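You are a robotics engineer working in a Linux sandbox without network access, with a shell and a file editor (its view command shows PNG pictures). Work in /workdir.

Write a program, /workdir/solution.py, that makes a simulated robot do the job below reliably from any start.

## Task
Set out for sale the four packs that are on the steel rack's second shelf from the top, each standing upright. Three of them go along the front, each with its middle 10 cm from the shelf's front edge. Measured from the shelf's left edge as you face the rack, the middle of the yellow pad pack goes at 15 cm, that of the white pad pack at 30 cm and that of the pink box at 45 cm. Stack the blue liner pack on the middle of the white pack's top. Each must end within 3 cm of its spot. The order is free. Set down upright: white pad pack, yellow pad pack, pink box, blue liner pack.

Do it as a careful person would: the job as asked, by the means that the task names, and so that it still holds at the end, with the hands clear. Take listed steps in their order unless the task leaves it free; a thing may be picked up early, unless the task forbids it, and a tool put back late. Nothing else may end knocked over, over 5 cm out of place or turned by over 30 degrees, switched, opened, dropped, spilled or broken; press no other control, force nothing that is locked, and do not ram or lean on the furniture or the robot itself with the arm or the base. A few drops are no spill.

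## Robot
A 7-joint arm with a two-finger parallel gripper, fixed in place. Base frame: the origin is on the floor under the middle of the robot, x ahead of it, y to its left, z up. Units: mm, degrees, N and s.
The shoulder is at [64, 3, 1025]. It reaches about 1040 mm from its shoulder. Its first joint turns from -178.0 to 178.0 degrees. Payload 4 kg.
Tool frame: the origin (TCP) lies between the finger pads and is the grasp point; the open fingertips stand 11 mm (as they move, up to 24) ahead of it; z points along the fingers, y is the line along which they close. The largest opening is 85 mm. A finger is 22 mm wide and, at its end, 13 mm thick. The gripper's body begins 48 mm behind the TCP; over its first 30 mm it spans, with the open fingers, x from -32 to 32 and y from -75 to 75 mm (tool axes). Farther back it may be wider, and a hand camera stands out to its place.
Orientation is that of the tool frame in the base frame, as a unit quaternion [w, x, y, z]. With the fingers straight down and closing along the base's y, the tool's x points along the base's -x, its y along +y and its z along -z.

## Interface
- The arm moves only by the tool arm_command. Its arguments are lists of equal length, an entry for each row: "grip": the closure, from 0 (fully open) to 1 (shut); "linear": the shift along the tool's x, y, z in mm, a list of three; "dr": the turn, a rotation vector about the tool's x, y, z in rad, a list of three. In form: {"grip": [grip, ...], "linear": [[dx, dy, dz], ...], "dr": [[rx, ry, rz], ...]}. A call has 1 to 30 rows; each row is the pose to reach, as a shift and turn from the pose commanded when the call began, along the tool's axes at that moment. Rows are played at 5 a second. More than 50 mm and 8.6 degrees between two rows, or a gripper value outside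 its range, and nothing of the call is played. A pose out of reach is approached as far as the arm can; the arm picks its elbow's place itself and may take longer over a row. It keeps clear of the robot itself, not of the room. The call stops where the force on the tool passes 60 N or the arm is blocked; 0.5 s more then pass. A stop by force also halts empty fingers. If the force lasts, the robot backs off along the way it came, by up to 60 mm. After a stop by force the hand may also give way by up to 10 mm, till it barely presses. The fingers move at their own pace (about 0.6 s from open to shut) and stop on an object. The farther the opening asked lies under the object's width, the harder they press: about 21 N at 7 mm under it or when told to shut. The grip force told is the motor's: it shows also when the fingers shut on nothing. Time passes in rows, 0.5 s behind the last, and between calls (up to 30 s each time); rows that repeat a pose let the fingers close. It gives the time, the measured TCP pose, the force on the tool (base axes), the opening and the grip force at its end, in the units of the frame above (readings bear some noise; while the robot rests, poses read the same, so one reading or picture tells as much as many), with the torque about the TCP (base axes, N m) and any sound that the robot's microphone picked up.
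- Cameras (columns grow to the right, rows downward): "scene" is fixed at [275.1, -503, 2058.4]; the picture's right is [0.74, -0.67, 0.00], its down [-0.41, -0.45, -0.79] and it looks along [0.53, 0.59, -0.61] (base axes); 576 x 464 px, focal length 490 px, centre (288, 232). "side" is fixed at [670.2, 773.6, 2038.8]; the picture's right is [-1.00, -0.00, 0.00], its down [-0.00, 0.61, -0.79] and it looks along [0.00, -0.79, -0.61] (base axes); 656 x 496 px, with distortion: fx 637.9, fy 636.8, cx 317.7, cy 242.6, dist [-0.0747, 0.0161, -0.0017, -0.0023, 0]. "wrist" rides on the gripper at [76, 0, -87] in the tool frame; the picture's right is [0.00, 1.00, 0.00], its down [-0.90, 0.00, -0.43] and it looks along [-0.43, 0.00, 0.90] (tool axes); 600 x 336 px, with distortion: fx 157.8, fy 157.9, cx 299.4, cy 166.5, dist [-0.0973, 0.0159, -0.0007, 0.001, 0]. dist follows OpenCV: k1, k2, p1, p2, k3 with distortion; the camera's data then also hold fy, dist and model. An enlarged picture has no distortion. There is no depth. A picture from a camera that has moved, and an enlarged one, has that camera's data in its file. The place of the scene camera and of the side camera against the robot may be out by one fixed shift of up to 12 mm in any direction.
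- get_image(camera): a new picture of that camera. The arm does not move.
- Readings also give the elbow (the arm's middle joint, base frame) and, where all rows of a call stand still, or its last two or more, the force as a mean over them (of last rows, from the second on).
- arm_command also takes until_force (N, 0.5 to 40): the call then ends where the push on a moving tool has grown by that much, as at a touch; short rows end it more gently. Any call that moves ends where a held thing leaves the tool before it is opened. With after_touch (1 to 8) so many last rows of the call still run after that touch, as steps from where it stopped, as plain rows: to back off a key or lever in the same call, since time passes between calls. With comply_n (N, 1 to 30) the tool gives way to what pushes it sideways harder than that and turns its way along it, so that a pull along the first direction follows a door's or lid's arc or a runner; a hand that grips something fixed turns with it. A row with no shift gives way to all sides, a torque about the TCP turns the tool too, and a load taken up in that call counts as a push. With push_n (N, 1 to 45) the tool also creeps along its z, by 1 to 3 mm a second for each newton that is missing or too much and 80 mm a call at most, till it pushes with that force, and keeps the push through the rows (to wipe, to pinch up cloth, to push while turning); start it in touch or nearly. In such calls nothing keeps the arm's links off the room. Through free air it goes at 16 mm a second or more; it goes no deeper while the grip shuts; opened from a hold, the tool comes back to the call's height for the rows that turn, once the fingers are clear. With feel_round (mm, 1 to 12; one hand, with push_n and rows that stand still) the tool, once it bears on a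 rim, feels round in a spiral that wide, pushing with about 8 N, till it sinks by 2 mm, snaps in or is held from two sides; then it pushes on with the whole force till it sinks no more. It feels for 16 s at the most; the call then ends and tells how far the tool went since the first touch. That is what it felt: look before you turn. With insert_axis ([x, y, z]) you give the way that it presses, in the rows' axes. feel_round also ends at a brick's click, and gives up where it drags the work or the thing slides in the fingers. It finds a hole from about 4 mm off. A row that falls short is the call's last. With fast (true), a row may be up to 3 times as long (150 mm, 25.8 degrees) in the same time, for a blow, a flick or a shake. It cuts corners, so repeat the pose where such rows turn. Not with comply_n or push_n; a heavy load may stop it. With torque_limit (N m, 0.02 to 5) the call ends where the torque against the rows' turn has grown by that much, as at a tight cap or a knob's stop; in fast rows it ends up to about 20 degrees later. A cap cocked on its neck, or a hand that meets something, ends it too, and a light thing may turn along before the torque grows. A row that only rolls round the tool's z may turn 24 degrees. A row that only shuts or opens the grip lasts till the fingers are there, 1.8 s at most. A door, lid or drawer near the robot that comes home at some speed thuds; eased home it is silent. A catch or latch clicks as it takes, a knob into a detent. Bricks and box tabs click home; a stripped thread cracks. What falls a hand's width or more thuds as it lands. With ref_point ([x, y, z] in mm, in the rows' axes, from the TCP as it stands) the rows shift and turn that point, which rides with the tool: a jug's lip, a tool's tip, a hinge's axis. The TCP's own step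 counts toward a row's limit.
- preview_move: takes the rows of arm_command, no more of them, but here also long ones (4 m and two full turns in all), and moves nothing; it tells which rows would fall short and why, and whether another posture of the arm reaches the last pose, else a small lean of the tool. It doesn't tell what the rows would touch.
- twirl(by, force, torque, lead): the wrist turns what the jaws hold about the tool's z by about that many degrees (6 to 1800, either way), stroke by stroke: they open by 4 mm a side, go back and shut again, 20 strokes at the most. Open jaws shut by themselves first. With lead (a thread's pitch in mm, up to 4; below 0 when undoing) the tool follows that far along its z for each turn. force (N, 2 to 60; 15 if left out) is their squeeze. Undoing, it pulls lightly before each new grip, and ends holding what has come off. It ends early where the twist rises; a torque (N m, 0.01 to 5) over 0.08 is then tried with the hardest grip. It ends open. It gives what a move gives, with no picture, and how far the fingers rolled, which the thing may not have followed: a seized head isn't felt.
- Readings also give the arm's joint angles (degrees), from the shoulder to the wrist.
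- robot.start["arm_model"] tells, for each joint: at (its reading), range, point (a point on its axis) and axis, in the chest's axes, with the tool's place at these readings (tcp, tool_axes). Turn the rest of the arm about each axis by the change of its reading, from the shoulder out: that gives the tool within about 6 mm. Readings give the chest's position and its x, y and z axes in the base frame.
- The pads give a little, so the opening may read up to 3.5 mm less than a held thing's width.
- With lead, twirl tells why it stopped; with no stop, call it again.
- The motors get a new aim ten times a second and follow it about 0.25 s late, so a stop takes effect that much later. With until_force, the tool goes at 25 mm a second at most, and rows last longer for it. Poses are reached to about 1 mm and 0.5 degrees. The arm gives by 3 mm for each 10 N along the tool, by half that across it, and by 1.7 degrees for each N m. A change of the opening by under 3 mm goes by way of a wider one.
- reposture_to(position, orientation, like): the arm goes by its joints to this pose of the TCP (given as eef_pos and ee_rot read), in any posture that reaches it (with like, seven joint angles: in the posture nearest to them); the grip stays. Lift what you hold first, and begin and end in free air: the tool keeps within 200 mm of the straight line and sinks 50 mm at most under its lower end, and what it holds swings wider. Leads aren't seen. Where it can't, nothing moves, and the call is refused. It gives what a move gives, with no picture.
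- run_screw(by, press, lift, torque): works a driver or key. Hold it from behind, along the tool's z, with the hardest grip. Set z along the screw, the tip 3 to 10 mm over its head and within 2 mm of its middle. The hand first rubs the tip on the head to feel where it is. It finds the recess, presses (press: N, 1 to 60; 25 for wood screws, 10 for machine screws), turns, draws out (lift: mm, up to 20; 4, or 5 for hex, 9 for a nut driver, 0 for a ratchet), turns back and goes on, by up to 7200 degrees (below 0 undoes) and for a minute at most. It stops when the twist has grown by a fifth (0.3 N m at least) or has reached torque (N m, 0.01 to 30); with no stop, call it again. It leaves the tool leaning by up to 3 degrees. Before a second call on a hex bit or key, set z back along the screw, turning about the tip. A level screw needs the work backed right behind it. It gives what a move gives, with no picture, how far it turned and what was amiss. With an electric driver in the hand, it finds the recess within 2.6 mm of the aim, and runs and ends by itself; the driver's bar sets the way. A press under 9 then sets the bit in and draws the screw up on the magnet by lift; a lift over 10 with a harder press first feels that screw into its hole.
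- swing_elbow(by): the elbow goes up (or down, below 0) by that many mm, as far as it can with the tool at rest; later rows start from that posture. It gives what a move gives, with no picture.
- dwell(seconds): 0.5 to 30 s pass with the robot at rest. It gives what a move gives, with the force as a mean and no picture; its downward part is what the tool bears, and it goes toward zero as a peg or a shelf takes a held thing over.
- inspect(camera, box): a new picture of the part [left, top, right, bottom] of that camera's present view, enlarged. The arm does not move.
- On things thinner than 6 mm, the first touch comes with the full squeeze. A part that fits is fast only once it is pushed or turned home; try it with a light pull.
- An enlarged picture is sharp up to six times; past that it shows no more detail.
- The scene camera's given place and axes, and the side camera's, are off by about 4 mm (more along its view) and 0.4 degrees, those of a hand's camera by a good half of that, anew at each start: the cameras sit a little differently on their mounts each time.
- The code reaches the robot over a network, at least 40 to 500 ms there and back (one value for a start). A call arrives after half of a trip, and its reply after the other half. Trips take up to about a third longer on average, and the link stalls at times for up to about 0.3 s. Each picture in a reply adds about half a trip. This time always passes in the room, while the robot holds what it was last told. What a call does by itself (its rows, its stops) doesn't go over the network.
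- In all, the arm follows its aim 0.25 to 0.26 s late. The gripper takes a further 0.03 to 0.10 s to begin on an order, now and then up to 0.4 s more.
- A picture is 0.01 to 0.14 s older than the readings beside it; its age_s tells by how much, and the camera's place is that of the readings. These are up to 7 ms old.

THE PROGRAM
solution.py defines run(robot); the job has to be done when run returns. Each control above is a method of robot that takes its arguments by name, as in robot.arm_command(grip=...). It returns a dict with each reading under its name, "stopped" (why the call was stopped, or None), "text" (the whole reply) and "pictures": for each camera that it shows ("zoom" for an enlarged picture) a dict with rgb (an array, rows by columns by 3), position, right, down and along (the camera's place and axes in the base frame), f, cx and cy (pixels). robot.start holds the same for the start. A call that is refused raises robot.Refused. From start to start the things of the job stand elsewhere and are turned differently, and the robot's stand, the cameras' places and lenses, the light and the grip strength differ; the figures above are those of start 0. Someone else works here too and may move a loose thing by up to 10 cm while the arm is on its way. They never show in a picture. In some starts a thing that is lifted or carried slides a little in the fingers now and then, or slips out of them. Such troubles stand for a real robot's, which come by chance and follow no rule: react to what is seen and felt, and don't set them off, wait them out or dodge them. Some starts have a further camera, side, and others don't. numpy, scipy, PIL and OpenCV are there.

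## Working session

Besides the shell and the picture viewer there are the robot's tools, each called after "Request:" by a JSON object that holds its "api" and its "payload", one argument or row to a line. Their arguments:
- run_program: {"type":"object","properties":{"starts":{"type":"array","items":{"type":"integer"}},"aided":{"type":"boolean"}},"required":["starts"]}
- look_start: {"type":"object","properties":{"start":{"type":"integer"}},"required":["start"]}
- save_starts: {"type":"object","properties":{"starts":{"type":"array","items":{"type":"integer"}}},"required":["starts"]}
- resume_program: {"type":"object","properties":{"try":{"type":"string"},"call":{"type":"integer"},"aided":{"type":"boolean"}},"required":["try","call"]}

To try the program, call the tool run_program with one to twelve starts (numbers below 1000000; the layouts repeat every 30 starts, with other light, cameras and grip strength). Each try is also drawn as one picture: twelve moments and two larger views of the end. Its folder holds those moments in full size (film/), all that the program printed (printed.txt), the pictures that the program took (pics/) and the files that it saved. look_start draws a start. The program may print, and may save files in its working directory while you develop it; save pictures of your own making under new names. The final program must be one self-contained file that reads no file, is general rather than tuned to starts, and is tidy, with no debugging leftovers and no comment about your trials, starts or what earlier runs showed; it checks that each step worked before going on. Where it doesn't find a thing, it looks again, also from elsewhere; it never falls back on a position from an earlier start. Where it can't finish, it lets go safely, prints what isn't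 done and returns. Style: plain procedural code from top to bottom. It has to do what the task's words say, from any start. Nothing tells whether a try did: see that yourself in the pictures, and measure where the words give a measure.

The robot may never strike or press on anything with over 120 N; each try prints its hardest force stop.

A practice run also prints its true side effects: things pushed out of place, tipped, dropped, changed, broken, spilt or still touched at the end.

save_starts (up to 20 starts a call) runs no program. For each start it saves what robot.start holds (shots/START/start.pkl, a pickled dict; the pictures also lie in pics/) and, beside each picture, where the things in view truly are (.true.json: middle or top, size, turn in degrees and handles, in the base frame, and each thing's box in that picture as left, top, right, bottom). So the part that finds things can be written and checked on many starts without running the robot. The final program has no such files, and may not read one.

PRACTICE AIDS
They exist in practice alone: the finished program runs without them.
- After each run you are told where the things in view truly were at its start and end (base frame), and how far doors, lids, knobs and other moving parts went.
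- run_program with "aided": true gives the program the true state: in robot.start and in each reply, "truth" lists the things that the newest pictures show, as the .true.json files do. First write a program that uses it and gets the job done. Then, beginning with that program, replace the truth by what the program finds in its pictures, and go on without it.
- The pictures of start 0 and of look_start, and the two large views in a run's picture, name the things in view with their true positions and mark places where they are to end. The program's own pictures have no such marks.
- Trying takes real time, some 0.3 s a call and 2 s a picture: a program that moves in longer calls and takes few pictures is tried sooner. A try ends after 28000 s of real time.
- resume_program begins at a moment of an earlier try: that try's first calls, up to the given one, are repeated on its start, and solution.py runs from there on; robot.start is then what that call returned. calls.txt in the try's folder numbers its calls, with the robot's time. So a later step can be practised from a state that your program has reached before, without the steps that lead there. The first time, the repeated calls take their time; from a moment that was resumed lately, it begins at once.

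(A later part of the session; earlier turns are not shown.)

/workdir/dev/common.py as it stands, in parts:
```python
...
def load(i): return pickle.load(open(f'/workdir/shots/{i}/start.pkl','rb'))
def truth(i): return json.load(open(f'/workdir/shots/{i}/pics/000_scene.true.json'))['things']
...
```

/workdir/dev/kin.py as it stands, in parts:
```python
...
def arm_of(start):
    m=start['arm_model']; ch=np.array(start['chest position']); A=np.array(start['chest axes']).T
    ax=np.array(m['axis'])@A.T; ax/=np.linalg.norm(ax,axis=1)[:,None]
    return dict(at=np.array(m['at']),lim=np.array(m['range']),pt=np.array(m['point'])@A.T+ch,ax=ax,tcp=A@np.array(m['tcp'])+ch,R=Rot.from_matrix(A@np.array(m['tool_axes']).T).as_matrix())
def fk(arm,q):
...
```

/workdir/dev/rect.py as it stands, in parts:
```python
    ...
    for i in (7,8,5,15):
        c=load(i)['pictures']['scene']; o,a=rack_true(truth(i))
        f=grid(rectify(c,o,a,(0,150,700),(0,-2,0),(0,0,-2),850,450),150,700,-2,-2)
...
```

View /workdir/pics/m4.png

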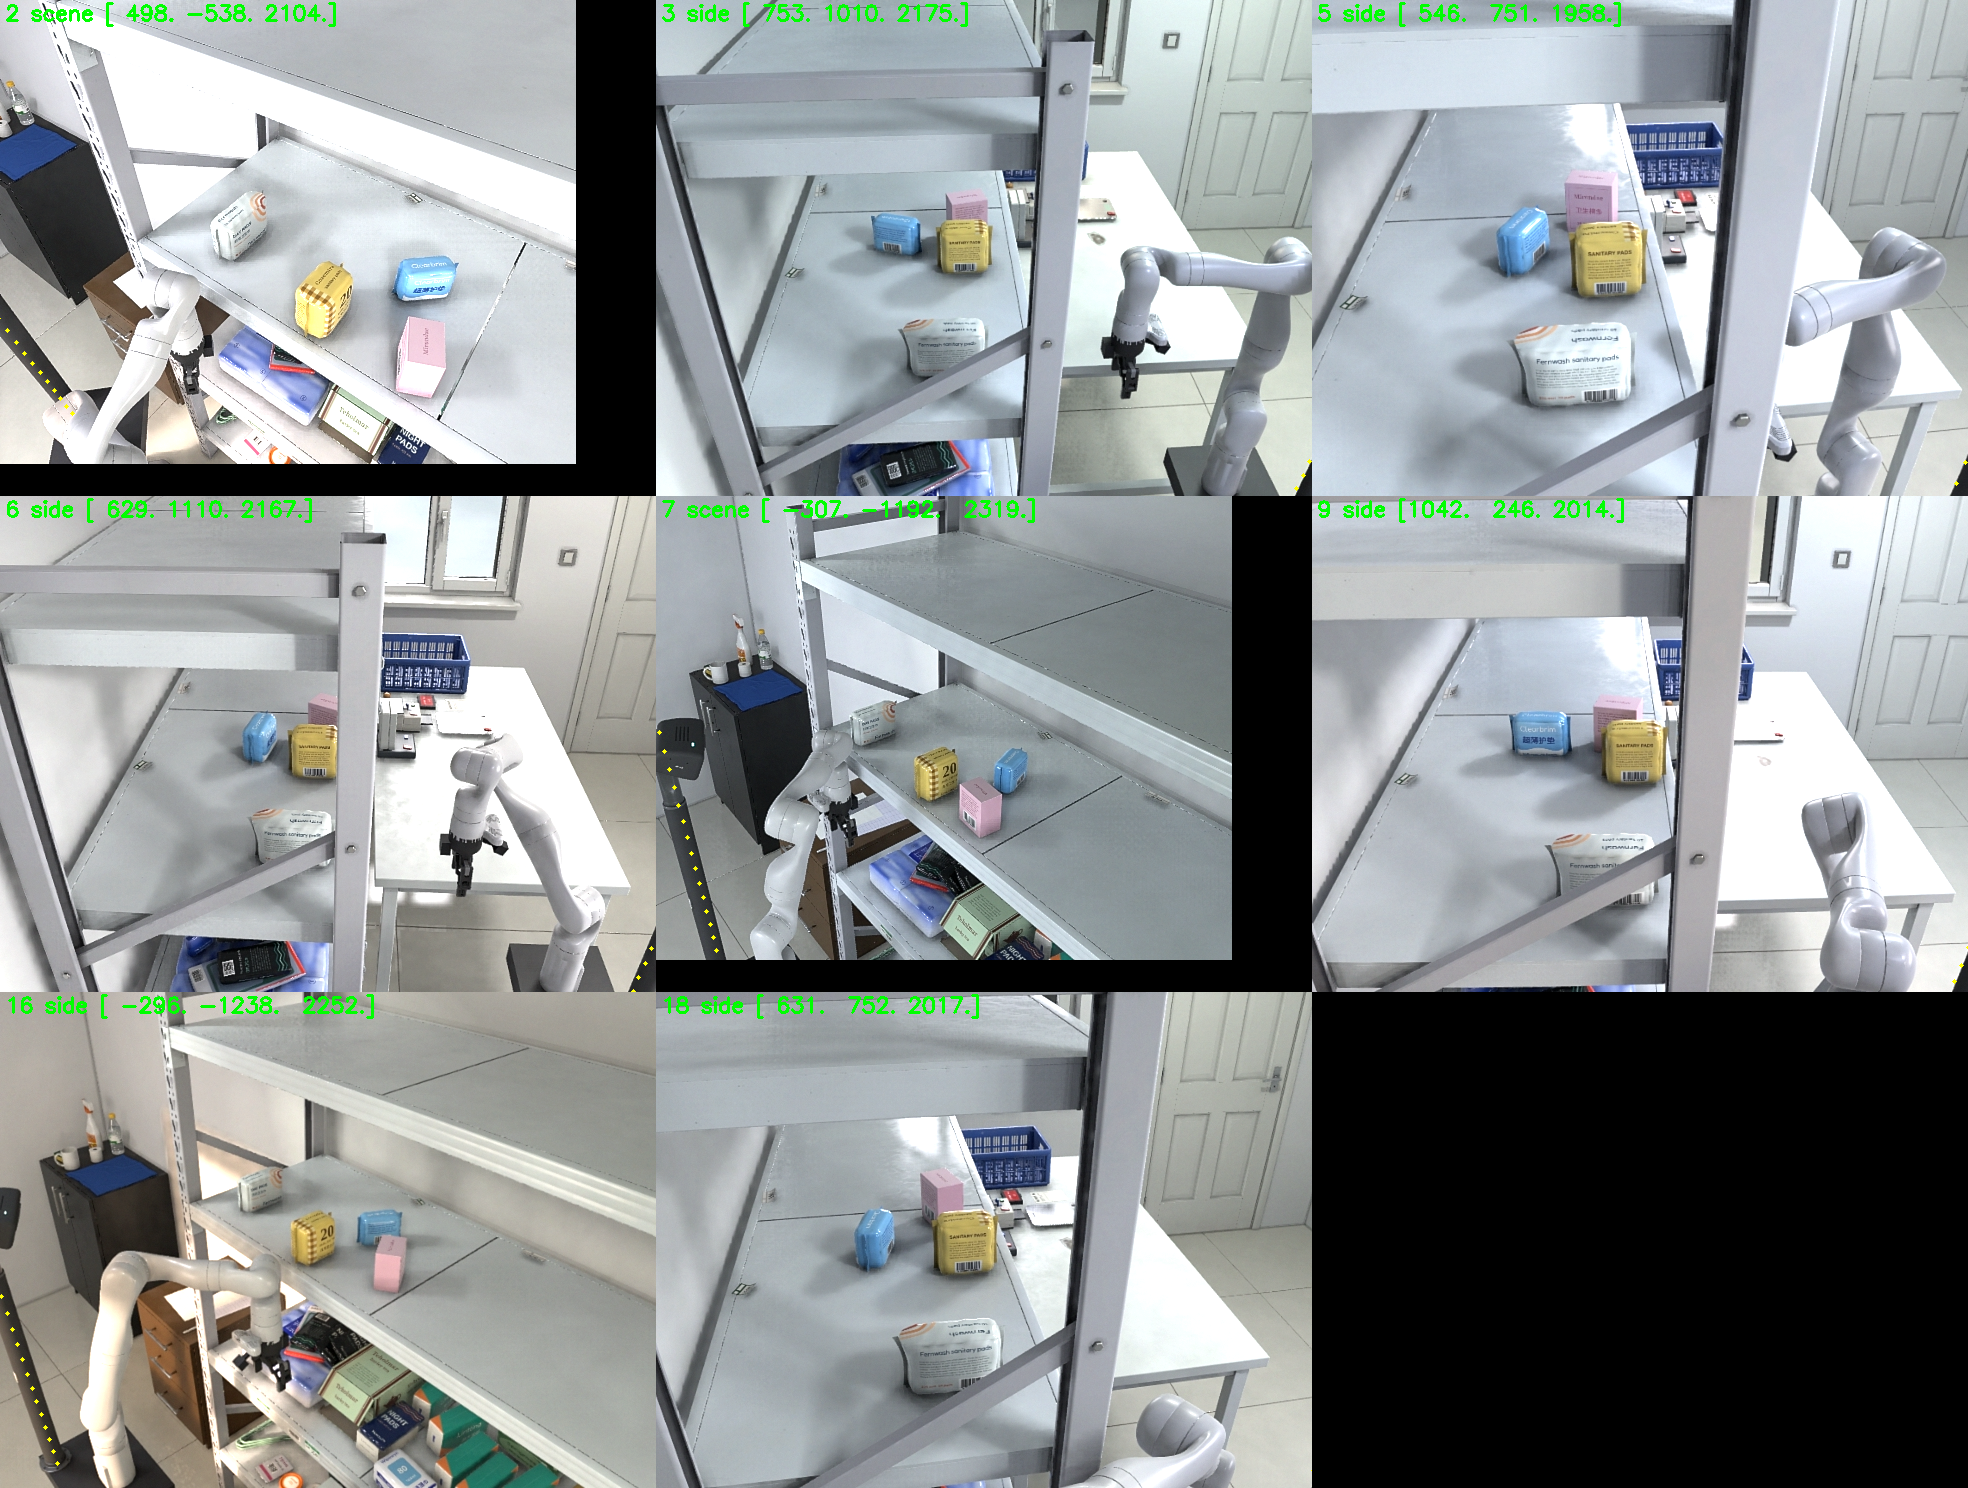

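```bash
cd /workdir; cat > dev/p1_geometry.py <<'E'
# ---------------------------------------------------------------- geometry

def turn_z(degrees):
    """Rotation matrices about the vertical."""
    a = np.radians(degrees)
    c, s, o = np.cos(a), np.sin(a), np.zeros_like(a)
    return np.stack([c, -s, o, s, c, o, o, o, o + 1], -1).reshape(np.shape(a) + (3, 3))


def wrap(degrees, period=360):
    return (degrees + period / 2) % period - period / 2


def to_base(s, points):
    return np.asarray(points, float) @ turn_z(s.rack[3]).T + s.rack[:3]


def to_shelf(s, points):
    return (np.asarray(points, float) - s.rack[:3]) @ turn_z(s.rack[3])


def tool_axes(poses):
    """The tool's axes (as columns) for poses x, y, z, heading, pitch; the camera is on top."""
    a, p = np.radians(poses[..., 3]), np.radians(poses[..., 4])
    z = np.stack([np.cos(a) * np.cos(p), np.sin(a) * np.cos(p), -np.sin(p)], -1)
    y = np.stack([np.sin(a), -np.cos(a), 0 * a], -1)
    return np.stack([np.cross(y, z), y, z], -1)


def measured_axes(reading):
    return Rotation.from_quat(np.roll(reading["ee_rot"], -1)).as_matrix()


def tool_pose(s):
    z = turn_z(s.rack[3]).T @ measured_axes(s.reading)[:, 2]
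    angles = np.degrees([np.arctan2(z[1], z[0]), np.arcsin(-z[2])])
    return np.r_[to_shelf(s, s.reading["eef_pos"]), angles]


def backed(poses, distance):
    """The poses drawn back along the fingers."""
    out = np.array(poses, float)
    out[..., :3] -= distance * tool_axes(out)[..., 2]
    return out


def hand_balls(opening):
    """The hand and wrist as balls x, y, z, radius in the tool frame."""
    dy = (85 - opening) / 2
    dz = np.sqrt(57.1 ** 2 - (37.6 - dy) ** 2) - 43
    knuckle = np.array([68 - dy, dz - 40])
    crank = np.array([62 - 7 * (dy / 42) ** 2, 0.57 * dy - 87])
    side = [(5, 49 - dy, dz + z, 7) for z in (4, -8, -20)] + [(7, 58 - dy, dz - 33, 8)]
    side += [(7, *(knuckle + k * (crank - knuckle)), 9) for k in (0, 0.33, 0.67, 1)]
    side += [(12, 32 - dy / 2, dz / 2 - 57, 9), (20, 20, -62, 14), (8, 45, -88, 12)]
    balls = [(i * x, j * y, z, r) for x, y, z, r in side for i in (-1, 1) for j in (-1, 1)]
    balls += [(0, 0, z, 42) for z in range(-92, -270, -29)] + [(0, 0, -305, 58)]
    balls += [(-45, y, z, 15) for y in (-8, 8) for z in (-85, -110)]
    balls += [(83, 0, -97, 21)] + [(55, y, -148, 27) for y in (-24, 0, 24)]
    return np.array(balls, float)


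def block(low, high):
    low, high = np.array(low, float), np.array(high, float)
    return (low + high) / 2, np.eye(3), (high - low) / 2, 0


def pack_block(name, pose):
    """A pack with its fins, as middle, axes, half sizes and rounding."""
    half = np.array(SIZE[name]) / 2 + [FIN[name], 0, 0]
    return pose[:3] + [0, 0, half[2]], turn_z(pose[3]), half, ROUNDING[name]


def mast_blocks(s):
    return [(to_shelf(s, c), turn_z(-s.rack[3]), np.array(h), 20) for c, h in MAST]


def fixed_blocks(s):
    """The shelf, the one above, the left post, its brace, the back wall and the robot's mast."""
    slope = Rotation.from_euler("y", 32, degrees=True).as_matrix()
    brace = np.array([260.0, 25, 88]), slope, np.array([280.0, 15, 16]), 0
    return [block((0, -WIDTH, -1400), (DEPTH, 0, 0)),
            block((0, -WIDTH, STOREY - BEAM), (DEPTH, 0, 1000)),
            block((-3, 0, -1400), (POST, POST, 1000)), brace,
            block((DEPTH, -WIDTH, -1400), (DEPTH + 300, 600, 1000))] + mast_blocks(s)


def gaps(balls, blocks):
    """For sets of balls (sets by balls by 4), each set's least distance to each block."""
    centres, radii = balls[..., :3].astype(np.float32), balls[..., 3].astype(np.float32)
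    out = np.empty((len(balls), len(blocks)))
    for k, (middle, axes, half, rounding) in enumerate(blocks):
        d = np.abs((centres - np.float32(middle)) @ np.float32(axes)) - np.float32(half - rounding)
        inside = np.minimum(np.maximum(np.maximum(d[..., 0], d[..., 1]), d[..., 2]), 0)
        d = np.maximum(d, 0)
        out[:, k] = (np.sqrt(np.einsum("...i,...i", d, d)) + inside - radii).min(-1) - rounding
    return out


def carried(balls, origins, axes):
    """Balls given in a moving frame, at each of its poses."""
    centres = balls[:, :3] @ axes.swapaxes(-1, -2) + origins[:, None]
    return np.concatenate([centres, np.broadcast_to(balls[:, 3:], centres.shape[:2] + (1,))], -1)


def link_balls(start, end, radius):
    centres = start[..., None, :] + np.linspace(0, 1, 7)[:, None] * (end - start)[..., None, :]
    return np.concatenate([centres, np.full(centres.shape[:-1] + (1,), radius)], -1)


# ---------------------------------------------------------------- the arm

def read_arm(start):
    """The arm's model in the base frame, with the lengths of its three long links."""
    model, chest = start["arm_model"], np.array(start["chest position"])
    axes = np.array(start["chest axes"], float)
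    points, tcp = np.array(model["point"]) @ axes + chest, np.array(model["tcp"]) @ axes + chest
    lengths = np.linalg.norm(np.diff([points[1], points[3], points[5], tcp], axis=0), axis=1)
    shoulder = np.r_[points[0, :2], points[1, 2]]
    return SimpleNamespace(at=np.array(model["at"]), limits=np.array(model["range"]) + [4, -4],
                           points=points, axes=np.array(model["axis"]) @ axes, tcp=tcp,
                           tool=(np.array(model["tool_axes"]) @ axes).T,
                           lengths=lengths, shoulder=shoulder)


def forward(arm, joints):
    """For postures: the tool's places and axes, and each joint's point and axis."""
    joints = np.atleast_2d(joints)
    turn, shift = np.tile(np.eye(3), (len(joints), 1, 1)), np.zeros((len(joints), 3))
    points, axes = [], []
    for i in range(7):
        points.append(turn @ arm.points[i] + shift)
        axes.append(turn @ arm.axes[i])
        step = np.radians(joints[:, i] - arm.at[i])[:, None] * arm.axes[i]
        turn = turn @ Rotation.from_rotvec(step).as_matrix()
        shift = points[-1] - turn @ arm.points[i]
    return turn @ arm.tcp + shift, turn @ arm.tool, np.stack(points, 1), np.stack(axes, 1)


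def elbows(s, poses):
    """Elbow and wrist for tool poses with the elbow up and back, and the reach left in mm."""
    upper, fore, hand = s.arm.lengths
    shoulder, fingers = to_shelf(s, s.arm.shoulder), tool_axes(poses)[..., 2]
    wrist = poses[:, :3] - hand * fingers
    span = np.linalg.norm(wrist - shoulder, axis=1)
    line = (wrist - shoulder) / span[:, None]
    out = np.array([-0.6, -0.15, 1]) @ turn_z(s.rack[3])
    out = out - line * (line @ out)[:, None]
    out /= np.linalg.norm(out, axis=1)[:, None]
    along = np.minimum((upper ** 2 - fore ** 2 + span ** 2) / (2 * span), upper)
    elbow = shoulder + line * along[:, None] + out * np.sqrt(upper ** 2 - along ** 2)[:, None]
    forearm = (wrist - elbow) / np.linalg.norm(wrist - elbow, axis=1)[:, None]
    bend = np.degrees(np.arccos(np.clip(np.sum(forearm * fingers, 1), -1, 1)))
    return elbow, wrist, np.minimum(upper + fore - 6 - span, 2 * (110 - bend))


def posture_for(s, pose):
    """Joint angles near the middle of their ranges that give the pose, with the elbow up."""
    place, axes = to_base(s, pose[:3]), turn_z(s.rack[3]) @ tool_axes(pose)
    elbow = to_base(s, elbows(s, pose[None])[0][0])

    def misfit(joints):
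        tcp, tool, points, _ = forward(s.arm, joints)
        return np.r_[tcp[0] - place, 200 * (tool[0] - axes).ravel(), 0.02 * (points[0, 3] - elbow),
                     0.01 * joints[[2, 4, 6]]]

    seed = np.array([s.rack[3] / 2, -10, 0, 55, 0, 65, 0])
    return least_squares(misfit, seed, bounds=s.arm.limits.T, x_scale=10).x


def room(s, poses, balls, blocks):
    """For tool poses: the reach left, then the distance of hand and forearm to each block."""
    elbow, wrist, reach = elbows(s, poses)
    hand = carried(balls, poses[:, :3], tool_axes(poses))
    return np.c_[reach, gaps(np.concatenate([hand, link_balls(elbow, wrist, 45)], 1), blocks)]


def find_way(start, goal, samples, scale, gap_of, margin, toll=None):
    """The shortest chain of straight moves through the samples that keeps the margin, or None.

    Near an end that has less than the margin, the way has to gain room steadily."""
    ends = gap_of(np.array([start, goal]))
    nodes = np.vstack([start, goal, samples[gap_of(samples) > min(margin, ends.min() + 3)]])
    lengths = cdist(nodes * scale, nodes * scale)
    for gain in (0.4, 0.15, 0.03):
        costs, checked = (lengths if toll is None else lengths * toll(nodes)) + 25, set()
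        for _ in range(500):
            before = dijkstra(costs, indices=0, return_predecessors=True)[1]
            if before[1] < 0:
                break
            chain = [1]
            while chain[0]:
                chain.insert(0, before[chain[0]])
            for a, b in zip(chain, chain[1:]):
                if (a, b) in checked:
                    continue
                line = np.linspace(nodes[a], nodes[b], int(lengths[a, b] / 10) + 3)
                need = (ends - 1.5 + gain * cdist(line * scale, nodes[:2] * scale)).min(1)
                if np.any(gap_of(line) < np.minimum(need, margin)):
                    costs[a, b] = costs[b, a] = 0
                    break
                checked.add((a, b))
            else:
                return nodes[chain]
    return None
E
cat > dev/p0_head.py <<'E'
"""Set out four packs on the steel rack's second shelf from the top.

Places are in the shelf frame: its origin is the shelf's front left corner, x runs into the
rack, y to the left and z up. A pack's pose is x, y, z of its foot and its heading; a tool pose
is x, y, z, heading and downward pitch. Units are mm, degrees and N.
"""
from itertools import product
from types import SimpleNamespace

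import cv2
import numpy as np
from scipy.optimize import least_squares
from scipy.sparse.csgraph import dijkstra
from scipy.spatial.distance import cdist
from scipy.spatial.transform import Rotation

SPOT = {"yellow": (100, -150), "white": (100, -300), "pink": (100, -450)}

# The packs: length, width and height of the body, its edges' radius and its end fins' length.
SIZE = {"white": (140, 68, 95), "yellow": (104, 77, 108), "pink": (85, 58, 100), "blue": (103, 59, 82)}
ROUNDING = {"white": 14, "yellow": 14, "pink": 1, "blue": 14}
FIN = {"white": 8, "yellow": 8, "pink": 0, "blue": 8}

# The rack's build.
WIDTH, DEPTH, LEVEL, STOREY, BEAM, POST = 1400, 520, 1377, 500, 50, 50

# The mast on the robot's stand and its head: middle and half sizes in the base frame.
MAST = [((-55, 140, 1150), (25, 25, 400)), ((-15, 140, 1565), (60, 60, 65))]


class Trouble(Exception):
    """A step that did not work."""


E
cat > dev/p3_motion.py <<'E'


# ---------------------------------------------------------------- moving

def move(s, poses, step=30, **options):
    """Go through tool poses in straight lines; returns why the arm stopped early, or None."""
    rows, last = [], tool_pose(s)
    for pose in np.atleast_2d(poses):
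        change = pose - last
        count = max(np.linalg.norm(change[:3]) / step, np.linalg.norm(change[3:]) / (step / 6), 1)
        rows += list(np.linspace(last, pose, int(np.ceil(count)) + 1)[1:])
        last = pose
    rows = np.array(rows + [last])
    for first in range(0, len(rows), 30):
        part = rows[first:first + 30]
        place, axes = s.aim
        shifts = (to_base(s, part[:, :3]) - place) @ axes
        wanted = turn_z(s.rack[3]) @ tool_axes(part)
        turns = Rotation.from_matrix(axes.T @ wanted).as_rotvec()
        s.reading = s.robot.arm_command(grip=[s.grip] * len(part), linear=shifts.tolist(),
                                        dr=turns.tolist(), **options)
        s.aim = to_base(s, part[-1, :3]), wanted[-1]
        if s.reading["stopped"] or np.linalg.norm(s.aim[0] - s.reading["eef_pos"]) > 6:
            s.aim = np.array(s.reading["eef_pos"]), measured_axes(s.reading)
            return s.reading["stopped"] or "the arm fell short"
    return None


def reposture(s, joints):
    place, axes = forward(s.arm, joints)[:2]
    quaternion = np.roll(Rotation.from_matrix(axes[0]).as_quat(), 1)
    try:
        s.reading = s.robot.reposture_to(position=place[0].tolist(), orientation=quaternion.tolist(),
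                                         like=joints.tolist())
    except s.robot.Refused:
        return False
    s.aim = np.array(s.reading["eef_pos"]), measured_axes(s.reading)
    return not s.reading["stopped"]


def posture_gap(s, joints):
    """How far postures stay from the rack, the mast, the room's lower things and the arm itself."""
    tcp, axes, points, _ = forward(s.arm, joints)
    tcp, points, axes = to_shelf(s, tcp), to_shelf(s, points), turn_z(s.rack[3]).T @ axes
    hand = carried(hand_balls(85), tcp, axes)
    upper = link_balls(points[:, 1], points[:, 3], 52)
    balls = np.concatenate([hand, upper, link_balls(points[:, 3], points[:, 5], 45)], 1)
    left = block((0, 0, -1400), (DEPTH, POST, 1000))
    shelf = block((0, -WIDTH, -1400), (DEPTH, 0, 0))
    packs = block((20, -WIDTH, 0), (DEPTH, 0, 110))
    rack = gaps(balls, fixed_blocks(s)[:3] + [left, shelf, packs]).min(1)
    own = np.linalg.norm(hand[:, ::4, None, :3] - upper[:, None, :, :3], axis=-1).min((1, 2)) - 70
    low = tcp[:, 2] + s.rack[2] - s.arm.shoulder[2] - 20
    return np.min([rack, gaps(balls, mast_blocks(s)).min(1) + 15, own, low], 0)


def unfold(s, pose):
    """Bring the arm by its joints from any posture to the working posture at a tool pose."""
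    goal = posture_for(s, pose)
    scale = np.array([5, 8, 5, 7, 4, 5, 1.5])
    for _ in range(8):
        start = np.array(s.reading["joint angles"], float)
        share = s.random.uniform(0, 1, (400, 1)) ** 2
        spread = s.random.uniform(0.1, 1, (400, 1)) * [35, 25, 30, 25, 25, 20, 25]
        samples = start + share * (goal - start) + spread * s.random.normal(size=(400, 7))
        way = find_way(start, goal, np.clip(samples, *s.arm.limits.T), scale,
                       lambda joints: posture_gap(s, joints), 50)
        if way is None:
            continue
        stops = [np.linspace(a, b, int(np.linalg.norm((b - a) * scale) / 260) + 2)[1:]
                 for a, b in zip(way, way[1:])]
        all(reposture(s, joints) for joints in np.vstack(stops))
        if np.abs(s.reading["joint angles"] - goal).max() < 25:
            return
    raise Trouble("the arm found no way to the front of the shelf")


def travel(s, goal, opening=85):
    """Take the empty hand to a tool pose, clear of the rack and the packs."""
    blocks = fixed_blocks(s) + [pack_block(*item) for item in s.packs.items()]
    balls, start = hand_balls(opening), tool_pose(s)
    for _ in range(3):
        samples = start + s.random.choice([0, 0, 0.3, 0.5, 0.7, 1, 1], (300, 1)) * (goal - start)
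        samples += s.random.uniform(0, 1, (300, 1)) * s.random.uniform(
            (-200, -100, -30, -25, -20), (40, 100, 180, 25, 10), (300, 5))
        way = find_way(start, goal, samples, np.array([1, 1, 1, 3, 3]),
                       lambda poses: (room(s, poses, balls, blocks) + np.eye(len(blocks) + 1)[0] * 25).min(1), 25)
        if way is not None:
            stopped = move(s, way[1:])
            if stopped:
                raise Trouble(f"the hand was stopped on its way: {stopped}")
            return
    raise Trouble("there is no clear way for the hand")
E
cat > dev/devtools.py <<'E'
import sys,pickle,time; sys.path.insert(0,'/workdir/dev')
import numpy as np
KEY={'white pad pack':'white','yellow pad pack':'yellow','pink tampon box':'pink','blue liner pack':'blue'}
def source(parts):
    return ''.join(open(f'/workdir/dev/{p}.py').read() for p in parts)
def true_rack(things):
    for t in things:
        if 'left panel' in t['name']:
            a=t['yaw']+90; c,s=np.cos(np.radians(a)),np.sin(np.radians(a))
            o=np.array(t['top'])-np.array([[c,-s,0],[s,c,0],[0,0,1]])@np.array([258,-355,0]); return np.r_[o,a]
def true_packs(things,rack):
    out={}; a=rack[3]; c,s=np.cos(np.radians(a)),np.sin(np.radians(a)); R=np.array([[c,-s,0],[s,c,0],[0,0,1]])
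    for t in things:
        if t['name'] in KEY:
            p=(np.array(t['centre'])-rack[:3])@R; p[2]=t['foot_top_z'][0]-rack[2]
            out[KEY[t['name']]]=np.r_[p,t['yaw']-a,t['tilt']]
    return out
E
cat > dev/t_unfold.py <<'E'
from devtools import *
import common
exec(source(['p0_head','p1_geometry','p3_motion']))
np.set_printoptions(precision=0,suppress=True,linewidth=170)
class Fake:
    class Refused(Exception): pass
    def reposture_to(self,position,orientation,like):
        self.n.append(np.array(like)); return {'eef_pos':position,'ee_rot':orientation,'joint angles':like,'stopped':None}
for i in range(20):
    st=common.load(i); rack=true_rack(common.truth(i))
    if rack is None: rack=np.array([600,300,1377,0.])
    r=Fake(); r.n=[]
    s=SimpleNamespace(robot=r,arm=read_arm(st),rack=rack,reading=st,random=np.random.default_rng(0))
    pose=np.array([-70,-400,170,0,22.]); t0=time.time(); g=posture_for(s,pose)
    print(i,'dist' in st['pictures']['scene'],posture_gap(s,np.array([st['joint angles'],g])),g,end=' ')
    try: unfold(s,pose)
    except Trouble as e: print(e,end='')
    print(len(r.n),posture_gap(s,np.array(r.n)) if r.n else '',round(time.time()-t0,1))
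E
cd dev; python3 t_unfold.py
```

```text
0 False [84. 80.] [22. -7. 17. 52.  7. 67. -3.] 4 [120. 121. 122.  80.] 0.1
1 False [76. 80.] [22. -7. 17. 52.  7. 66. -3.] 2 [81. 80.] 0.2
2 False [15. 89.] [121. -33. 106.   6. -15. 108.  37.] 5 [76. 57. 97. 71. 89.] 1.0
3 False [76. 96.] [ 54. -11.  57.  50.   1.  68.   9.] 3 [71. 73. 96.] 0.3
4 False [85. 96.] [ 54. -11.  57.  50.   1.  68.   9.] the arm found no way to the front of the shelf0  69.8
5 False [ 0. 96.] [ 14. -28.  10.  60.   6.  79.   1.] 4 [39. 39. 77. 96.] 3.5
6 False [84. 80.] [23. -7. 17. 52.  7. 66. -3.] 4 [120. 121. 122.  80.] 0.1
7 False [-7. 96.] [ 16. -27.  20.  58.   1.  80.   9.] 4 [24. 88. 34. 96.] 5.2
8 False [85. 86.] [ 17. -15.  14.  57.  47.  80. -29.] 3 [122.  55.  86.] 0.2
9 False [84. 96.] [ 14. -28.  20.  58.  42.  82. -14.] 3 [121.  54.  96.] 0.3
10 False [-20.  96.] [ 25. -25.  45.  51.  -8.  84.  23.] 4 [38. 26. 94. 96.] 3.2
11 False [77. 80.] [22. -7. 17. 52.  7. 66. -3.] 2 [82. 80.] 0.1
12 False [85. 80.] [23. -7. 17. 52.  7. 66. -3.] the arm found no way to the front of the shelf0  61.6
13 False [51.  6.] [ -2. -14. -24.  55.  17.  73. -18.] 3 [66. 37.  6.] 2.5
14 False [-1. 24.] [  8. -21.  -9.  59.  15.  76. -13.] 3 [65. 26. 24.] 4.5
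15 False [19. 24.] [  8. -21.  -9.  59.  15.  76. -13.] 4 [99. 65. 91. 24.] 1.0
16 False [52. 96.] [ 43. -19.  57.  49.  -6.  77.  21.] 3 [104.  60.  96.] 0.3
17 False [50. 96.] [-88.  14. -73.  38. -10.  74.  21.] 4 [118.  68.  86.  96.] 0.8
18 False [-8. 96.] [ 25. -25.  45.  51.  -8.  84.  23.] 4 [27. 37. 22. 96.] 11.3
19 False [77. 80.] [22. -7. 16. 52.  7. 66. -3.] 2 [81. 80.] 0.2
```

```bash
cd /workdir/dev; python3 - <<'E'
import re
p='p1_geometry.py'; t=open(p).read()
t=t.replace("""        return np.r_[tcp[0] - place, 200 * (tool[0] - axes).ravel(), 0.02 * (points[0, 3] - elbow),
                     0.01 * joints[[2, 4, 6]]]
""","""        return np.r_[tcp[0] - place, 200 * (tool[0] - axes).ravel(), 0.01 * (points[0, 3] - elbow),
                     0.02 * joints[[0, 2]]]
""")
open(p,'w').write(t)
p='p3_motion.py'; t=open(p).read()
t=t.replace("gaps(balls, mast_blocks(s)).min(1) + 15","gaps(balls, mast_blocks(s)).min(1) + 35")
t=t.replace("""        share = s.random.uniform(0, 1, (400, 1)) ** 2
        spread = s.random.uniform(0.1, 1, (400, 1)) * [35, 25, 30, 25, 25, 20, 25]
""","""        share = s.random.uniform(-0.2, 1, (300, 1)).clip(0)
        spread = s.random.uniform(0.2, 1, (300, 1)) * s.random.integers(0, 2, (300, 7)) * 25
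""").replace("size=(400, 7)","size=(300, 7)")
open(p,'w').write(t)
E
python3 t_unfold.py
```

```text
0 False [84. 87.] [ 2. -6.  2. 51.  0. 66. -0.] 4 [140. 142. 115.  87.] 0.1
1 False [85. 87.] [ 2. -6.  2. 51.  0. 66. -0.] 2 [63. 87.] 0.1
2 False [15. 89.] [121. -33.  94.   6.  -3. 107.  37.] 4 [116.  89. 140.  89.] 0.6
3 False [85. 90.] [ -9.  -3.  18.  49. -25.  70.  21.] 2 [58. 90.] 0.1
4 False [85. 91.] [ -9.  -3.  18.  49. -25.  70.  21.] 5 [70. 53. 62. 77. 91.] 0.4
5 False [ 0. 96.] [ 10. -27.  10.  60.   3.  79.   3.] 3 [74. 75. 96.] 1.5
6 False [84. 87.] [ 2. -6.  2. 52.  0. 66. -0.] 4 [140. 142. 116.  87.] 0.1
7 False [-7. 96.] [ 12. -27.  21.  58.  -2.  80.  11.] 4 [ 8. 48.  9. 96.] 4.7
8 False [85. 93.] [  7. -14.  10.  57.  41.  78. -26.] 3 [112.  76.  93.] 0.2
9 False [84. 96.] [ 12. -28.  21.  58.  40.  82. -13.] 3 [110.  59.  96.] 0.2
10 False [-20.  96.] [ 24. -25.  45.  51.  -9.  84.  24.] 3 [90. 72. 96.] 0.7
11 False [85. 87.] [ 2. -6.  2. 52.  0. 66. -0.] 2 [63. 87.] 0.1
12 False [85. 87.] [ 2. -6.  2. 52.  0. 66. -0.] 4 [55. 59. 75. 87.] 1.0
13 False [51. 32.] [  3. -14. -21.  55.  21.  74. -20.] 3 [78. 56. 32.] 2.0
14 False [-1. 43.] [  6. -21. -10.  59.  13.  75. -12.] 4 [81. 49. 60. 43.] 3.0
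15 False [19. 44.] [  6. -21. -10.  59.  13.  75. -12.] 6 [ 33.  82. 134.  63.  50.  44.] 1.2
16 False [52. 89.] [-17.  -4.  44.  49. -53.  88.  40.] 3 [ 59. 108.  89.] 0.4
17 False [50. 96.] [-36.   6.  15.  40. -48.  81.  34.] 3 [94. 72. 96.] 0.4
18 False [-8. 96.] [ 24. -25.  45.  51.  -9.  84.  24.] 4 [ 88.  71. 105.  96.] 1.3
19 False [85. 87.] [ 2. -6.  2. 52.  0. 66. -0.] 2 [63. 87.] 0.1
```

```bash
cd /workdir/dev; python3 - <<'E'
p='p3_motion.py'; t=open(p).read()
t=t.replace("""def unfold(s, pose):
    \"\"\"Bring the arm by its joints from any posture to the working posture at a tool pose.\"\"\"
    goal = posture_for(s, pose)
    scale = np.array([5, 8, 5, 7, 4, 5, 1.5])
    for _ in range(8):
        start = np.array(s.reading["joint angles"], float)
""","""def unfold(s, pose):
    \"\"\"Bring the arm by its joints from any posture to the working posture at a tool pose.\"\"\"
    goal = posture_for(s, pose)
    scale = np.array([5, 8, 5, 7, 4, 5, 1.5])
    for attempt in range(10):
        start = np.array(s.reading["joint angles"], float)
        if attempt < 3 and posture_gap(s, start)[0] < 45:
            steps = s.random.normal(size=(1000, 7)) * [35, 50, 35, 35, 20, 20, 5] / scale
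            steps = np.clip(start + steps, *s.arm.limits.T) - start
            gain = sum(np.minimum(posture_gap(s, start + k * steps), 70) / k for k in (0.2, 0.5, 1))
            reposture(s, start + steps[np.argmax(gain - 0.3 * np.linalg.norm(steps * scale, axis=1))])
            continue
""")
t+='''

def look_pose(s, x, y):
    """A tool pose from which the hand's camera sees a place on the shelf well."""
    heading, back, height, pitch = np.array(list(product(
        range(-50, 51, 10), (140, 170, 200, 240, 290), (150, 175), (0, 8, 15, 22))), float).T
    poses = np.c_[x - back * np.cos(np.radians(heading)), y - back * np.sin(np.radians(heading)),
                  height + 60 * np.any([pose[2] > 50 for pose in s.packs.values()]), heading, pitch]
    blocks = fixed_blocks(s) + [pack_block(*item) for item in s.packs.items()]
    spare = room(s, poses, hand_balls(85), blocks)
    ahead = to_base(s, elbows(s, poses)[1])[:, 0] - s.arm.shoulder[0]
    cost = (0.4 * np.abs(heading) + 0.2 * np.abs(back - 175) - 0.2 * height - 0.6 * pitch
            + 2 * np.maximum(25 - spare.min(1), 0) + 0.15 * np.maximum(100 - ahead, 0))
    return poses[np.argmin(cost)]
'''
open(p,'w').write(t)
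p='t_unfold.py'; t=open(p).read()
t=t.replace("pose=np.array([-70,-400,170,0,22.])","s.packs={}; pose=look_pose(s,80,-400); print(pose,end='')")
open(p,'w').write(t)
E
python3 t_unfold.py
```

```text
[ -90. -400.  175.    0.   22.]0 False [84. 86.] [ 3. -8.  2. 52.  1. 68. -0.] 4 [140. 142. 120.  86.] 0.1
[ -90. -400.  175.    0.   22.]1 False [85. 86.] [ 3. -8.  2. 52.  1. 68. -0.] 2 [72. 86.] 0.1
[ -80. -342.  175.  -20.   22.]2 False [15. 93.] [ 73. -20.  70.  42. -12.  84.  28.] 5 [89. 59. 72. 79. 93.] 0.5
[ -90. -400.  175.    0.   22.]3 False [85. 90.] [ -5.  -5.  21.  49. -25.  72.  20.] 2 [69. 90.] 0.2
[ -90. -400.  175.    0.   22.]4 False [85. 90.] [ -5.  -5.  21.  49. -25.  72.  20.] 5 [70. 57. 63. 76. 90.] 0.6
[ -90. -400.  175.    0.   22.]5 False [  0. 116.] [ 11. -28.   9.  58.   4.  82.   3.] 3 [ 82.  55. 116.] 0.3
[ -90. -400.  175.    0.   22.]6 False [84. 85.] [ 3. -8.  2. 52.  1. 68. -0.] 4 [140. 142. 120.  85.] 0.1
[ -90. -400.  175.    0.   22.]7 False [ -7. 116.] [ 12. -28.  20.  56.  -2.  83.  11.] 5 [ 83.  91.  94.  54. 116.] 1.3
[ -90. -400.  175.    0.   22.]8 False [85. 89.] [  7. -15.   7.  56.  43.  81. -27.] 4 [133. 105.  58.  89.] 0.2
[ -80. -342.  175.  -20.   22.]9 False [84. 80.] [  7. -16.   2.  57.  61.  94. -37.] 4 [131. 109.  65.  80.] 0.3
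[ -90. -400.  175.    0.   22.]10 False [-20. 116.] [ 24. -26.  44.  49.  -8.  87.  24.] 4 [ 62.  73.  65. 116.] 0.3
[ -90. -400.  175.    0.   22.]11 False [85. 86.] [ 3. -8.  2. 52.  1. 68. -0.] 2 [72. 86.] 0.1
[ -90. -400.  175.    0.   22.]12 False [85. 85.] [ 3. -8.  2. 52.  1. 68. -0.] 4 [54. 57. 68. 85.] 1.0
[ -87. -430.  175.   10.   22.]13 False [51. 70.] [  7. -18.  -2.  57.  -1.  72.   0.] 3 [79. 61. 70.] 0.3
[ -67. -485.  175.   30.   22.]14 False [-1. 78.] [ 27. -16.  52.  50. -41.  93.  38.] 3 [ 82. 119.  78.] 0.5
[ -67. -485.  175.   30.   22.]15 False [19. 78.] [ 27. -16.  52.  50. -41.  93.  38.] 4 [79. 87. 65. 78.] 0.4
[ -90. -400.  175.    0.   22.]16 False [ 52. 116.] [ 36. -18.  56.  48. -11.  79.  24.] 3 [ 63. 115. 116.] 0.5
[ -90. -400.  175.    0.   22.]17 False [ 50. 116.] [-37.   5.  18.  40. -51.  83.  35.] 3 [134.  59. 116.] 0.4
[ -90. -400.  175.    0.   22.]18 False [ -8. 116.] [ 24. -26.  44.  49.  -8.  87.  23.] the arm found no way to the front of the shelf1 [100.] 60.2
[ -90. -400.  175.    0.   22.]19 False [85. 86.] [ 3. -8.  2. 52.  1. 68. -0.] 2 [72. 86.] 0.1
```

```bash
cd /workdir/dev; python3 - <<'E'
p='p3_motion.py'; t=open(p).read()
t=t.replace("""        samples = start + share * (goal - start) + spread * s.random.normal(size=(300, 7))
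""","""        samples = start + share * (goal - start) + spread * s.random.normal(size=(300, 7))
        samples[::3, 1::2] = s.random.uniform((-30, 75, 75), (10, 120, 110), (100, 3))  # arm drawn in
""")
open(p,'w').write(t)
E
python3 t_unfold.py | cut -c 30-
```

```text
.]0 False [84. 86.] [ 3. -8.  2. 52.  1. 68. -0.] 4 [140. 142. 120.  86.] 0.1
.]1 False [85. 86.] [ 3. -8.  2. 52.  1. 68. -0.] 2 [72. 86.] 0.1
.]2 False [15. 93.] [ 73. -20.  70.  42. -12.  84.  28.] 5 [89. 59. 72. 79. 93.] 0.3
.]3 False [85. 90.] [ -5.  -5.  21.  49. -25.  72.  20.] 2 [69. 90.] 0.1
.]4 False [85. 90.] [ -5.  -5.  21.  49. -25.  72.  20.] 4 [56. 56. 72. 90.] 0.7
.]5 False [  0. 116.] [ 11. -28.   9.  58.   4.  82.   3.] 4 [ 82.  72.  58. 116.] 0.3
.]6 False [84. 85.] [ 3. -8.  2. 52.  1. 68. -0.] 4 [140. 142. 120.  85.] 0.1
.]7 False [ -7. 116.] [ 12. -28.  20.  56.  -2.  83.  11.] 5 [ 83.  91.  94.  54. 116.] 0.9
.]8 False [85. 89.] [  7. -15.   7.  56.  43.  81. -27.] 4 [133. 105.  58.  89.] 0.2
.]9 False [84. 80.] [  7. -16.   2.  57.  61.  94. -37.] 4 [131. 109.  65.  80.] 0.2
.]10 False [-20. 116.] [ 24. -26.  44.  49.  -8.  87.  24.] 4 [ 62.  73.  65. 116.] 0.3
.]11 False [85. 86.] [ 3. -8.  2. 52.  1. 68. -0.] 2 [72. 86.] 0.1
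.]12 False [85. 85.] [ 3. -8.  2. 52.  1. 68. -0.] 4 [54. 57. 68. 85.] 0.5
.]13 False [51. 70.] [  7. -18.  -2.  57.  -1.  72.   0.] 3 [87. 63. 70.] 0.2
.]14 False [-1. 78.] [ 27. -16.  52.  50. -41.  93.  38.] 3 [ 82. 119.  78.] 0.4
.]15 False [19. 78.] [ 27. -16.  52.  50. -41.  93.  38.] 4 [79. 87. 65. 78.] 0.3
.]16 False [ 52. 116.] [ 36. -18.  56.  48. -11.  79.  24.] 3 [ 63. 115. 116.] 0.4
.]17 False [ 50. 116.] [-37.   5.  18.  40. -51.  83.  35.] 4 [ 80. 105.  87. 116.] 0.3
.]18 False [ -8. 116.] [ 24. -26.  44.  49.  -8.  87.  23.] 5 [100.  71. 120. 129. 116.] 13.4
.]19 False [85. 86.] [ 3. -8.  2. 52.  1. 68. -0.] 2 [72. 86.] 0.1
```

```bash
cd /workdir; cat >> dev/devtools.py <<'E'
def get_rack(st):
    r=true_rack(st['truth'])
    if r is None:   # start 4: panel not listed
        t=[x for x in st['truth'] if x['name']=='upper tea carton flap']
        r=np.r_[np.array(t[0]['centre'][:2])-[121,-533],1377,0] if t else np.array([600,300,1377,0.])
    return r
E
cat > solution.py <<'E'
import sys; sys.path.insert(0,'/workdir/dev')
from devtools import *
exec(source(['p0_head','p1_geometry','p3_motion']))
def run(robot):
    np.set_printoptions(precision=0,suppress=True,linewidth=170)
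    st=robot.start
    s=SimpleNamespace(robot=robot,arm=read_arm(st),rack=get_rack(st),reading=st,random=np.random.default_rng(0),grip=0)
    s.packs={k:v[:4] for k,v in true_packs(st['truth'],s.rack).items()}
    log=[]
    def snap(cam,box):
        g=robot.inspect(camera=cam,box=box); log.append(dict(cam=cam,box=box,pic=g['pictures']['zoom'],truth=g.get('truth'),reading={k:v for k,v in s.reading.items() if k not in('pictures','truth')}))
    rp=globals()['reposture']
    def rp2(s,j):
        ok=rp(s,j)
        if not ok: print('refused',j)
        return ok
    globals()['reposture']=rp2
    unfold(s,look_pose(s,80,-400))
    for xy in [(80,-400),s.packs['white'][:2]-[40,0],(80,-580),s.packs['blue'][:2]-[20,0]]:
        p=look_pose(s,*xy); travel(s,p)
        print(p,np.array(s.reading['joint angles']),(to_base(s,elbows(s,p[None])[0][0])-s.reading['elbow']).round(),s.reading['clock'])
        snap('wrist',[0,0,600,336]); snap('wrist',[150,50,450,215])
    pickle.dump(dict(rack=s.rack,log=log),open('log.pkl','wb'))
E
```

```text
(no output)
```

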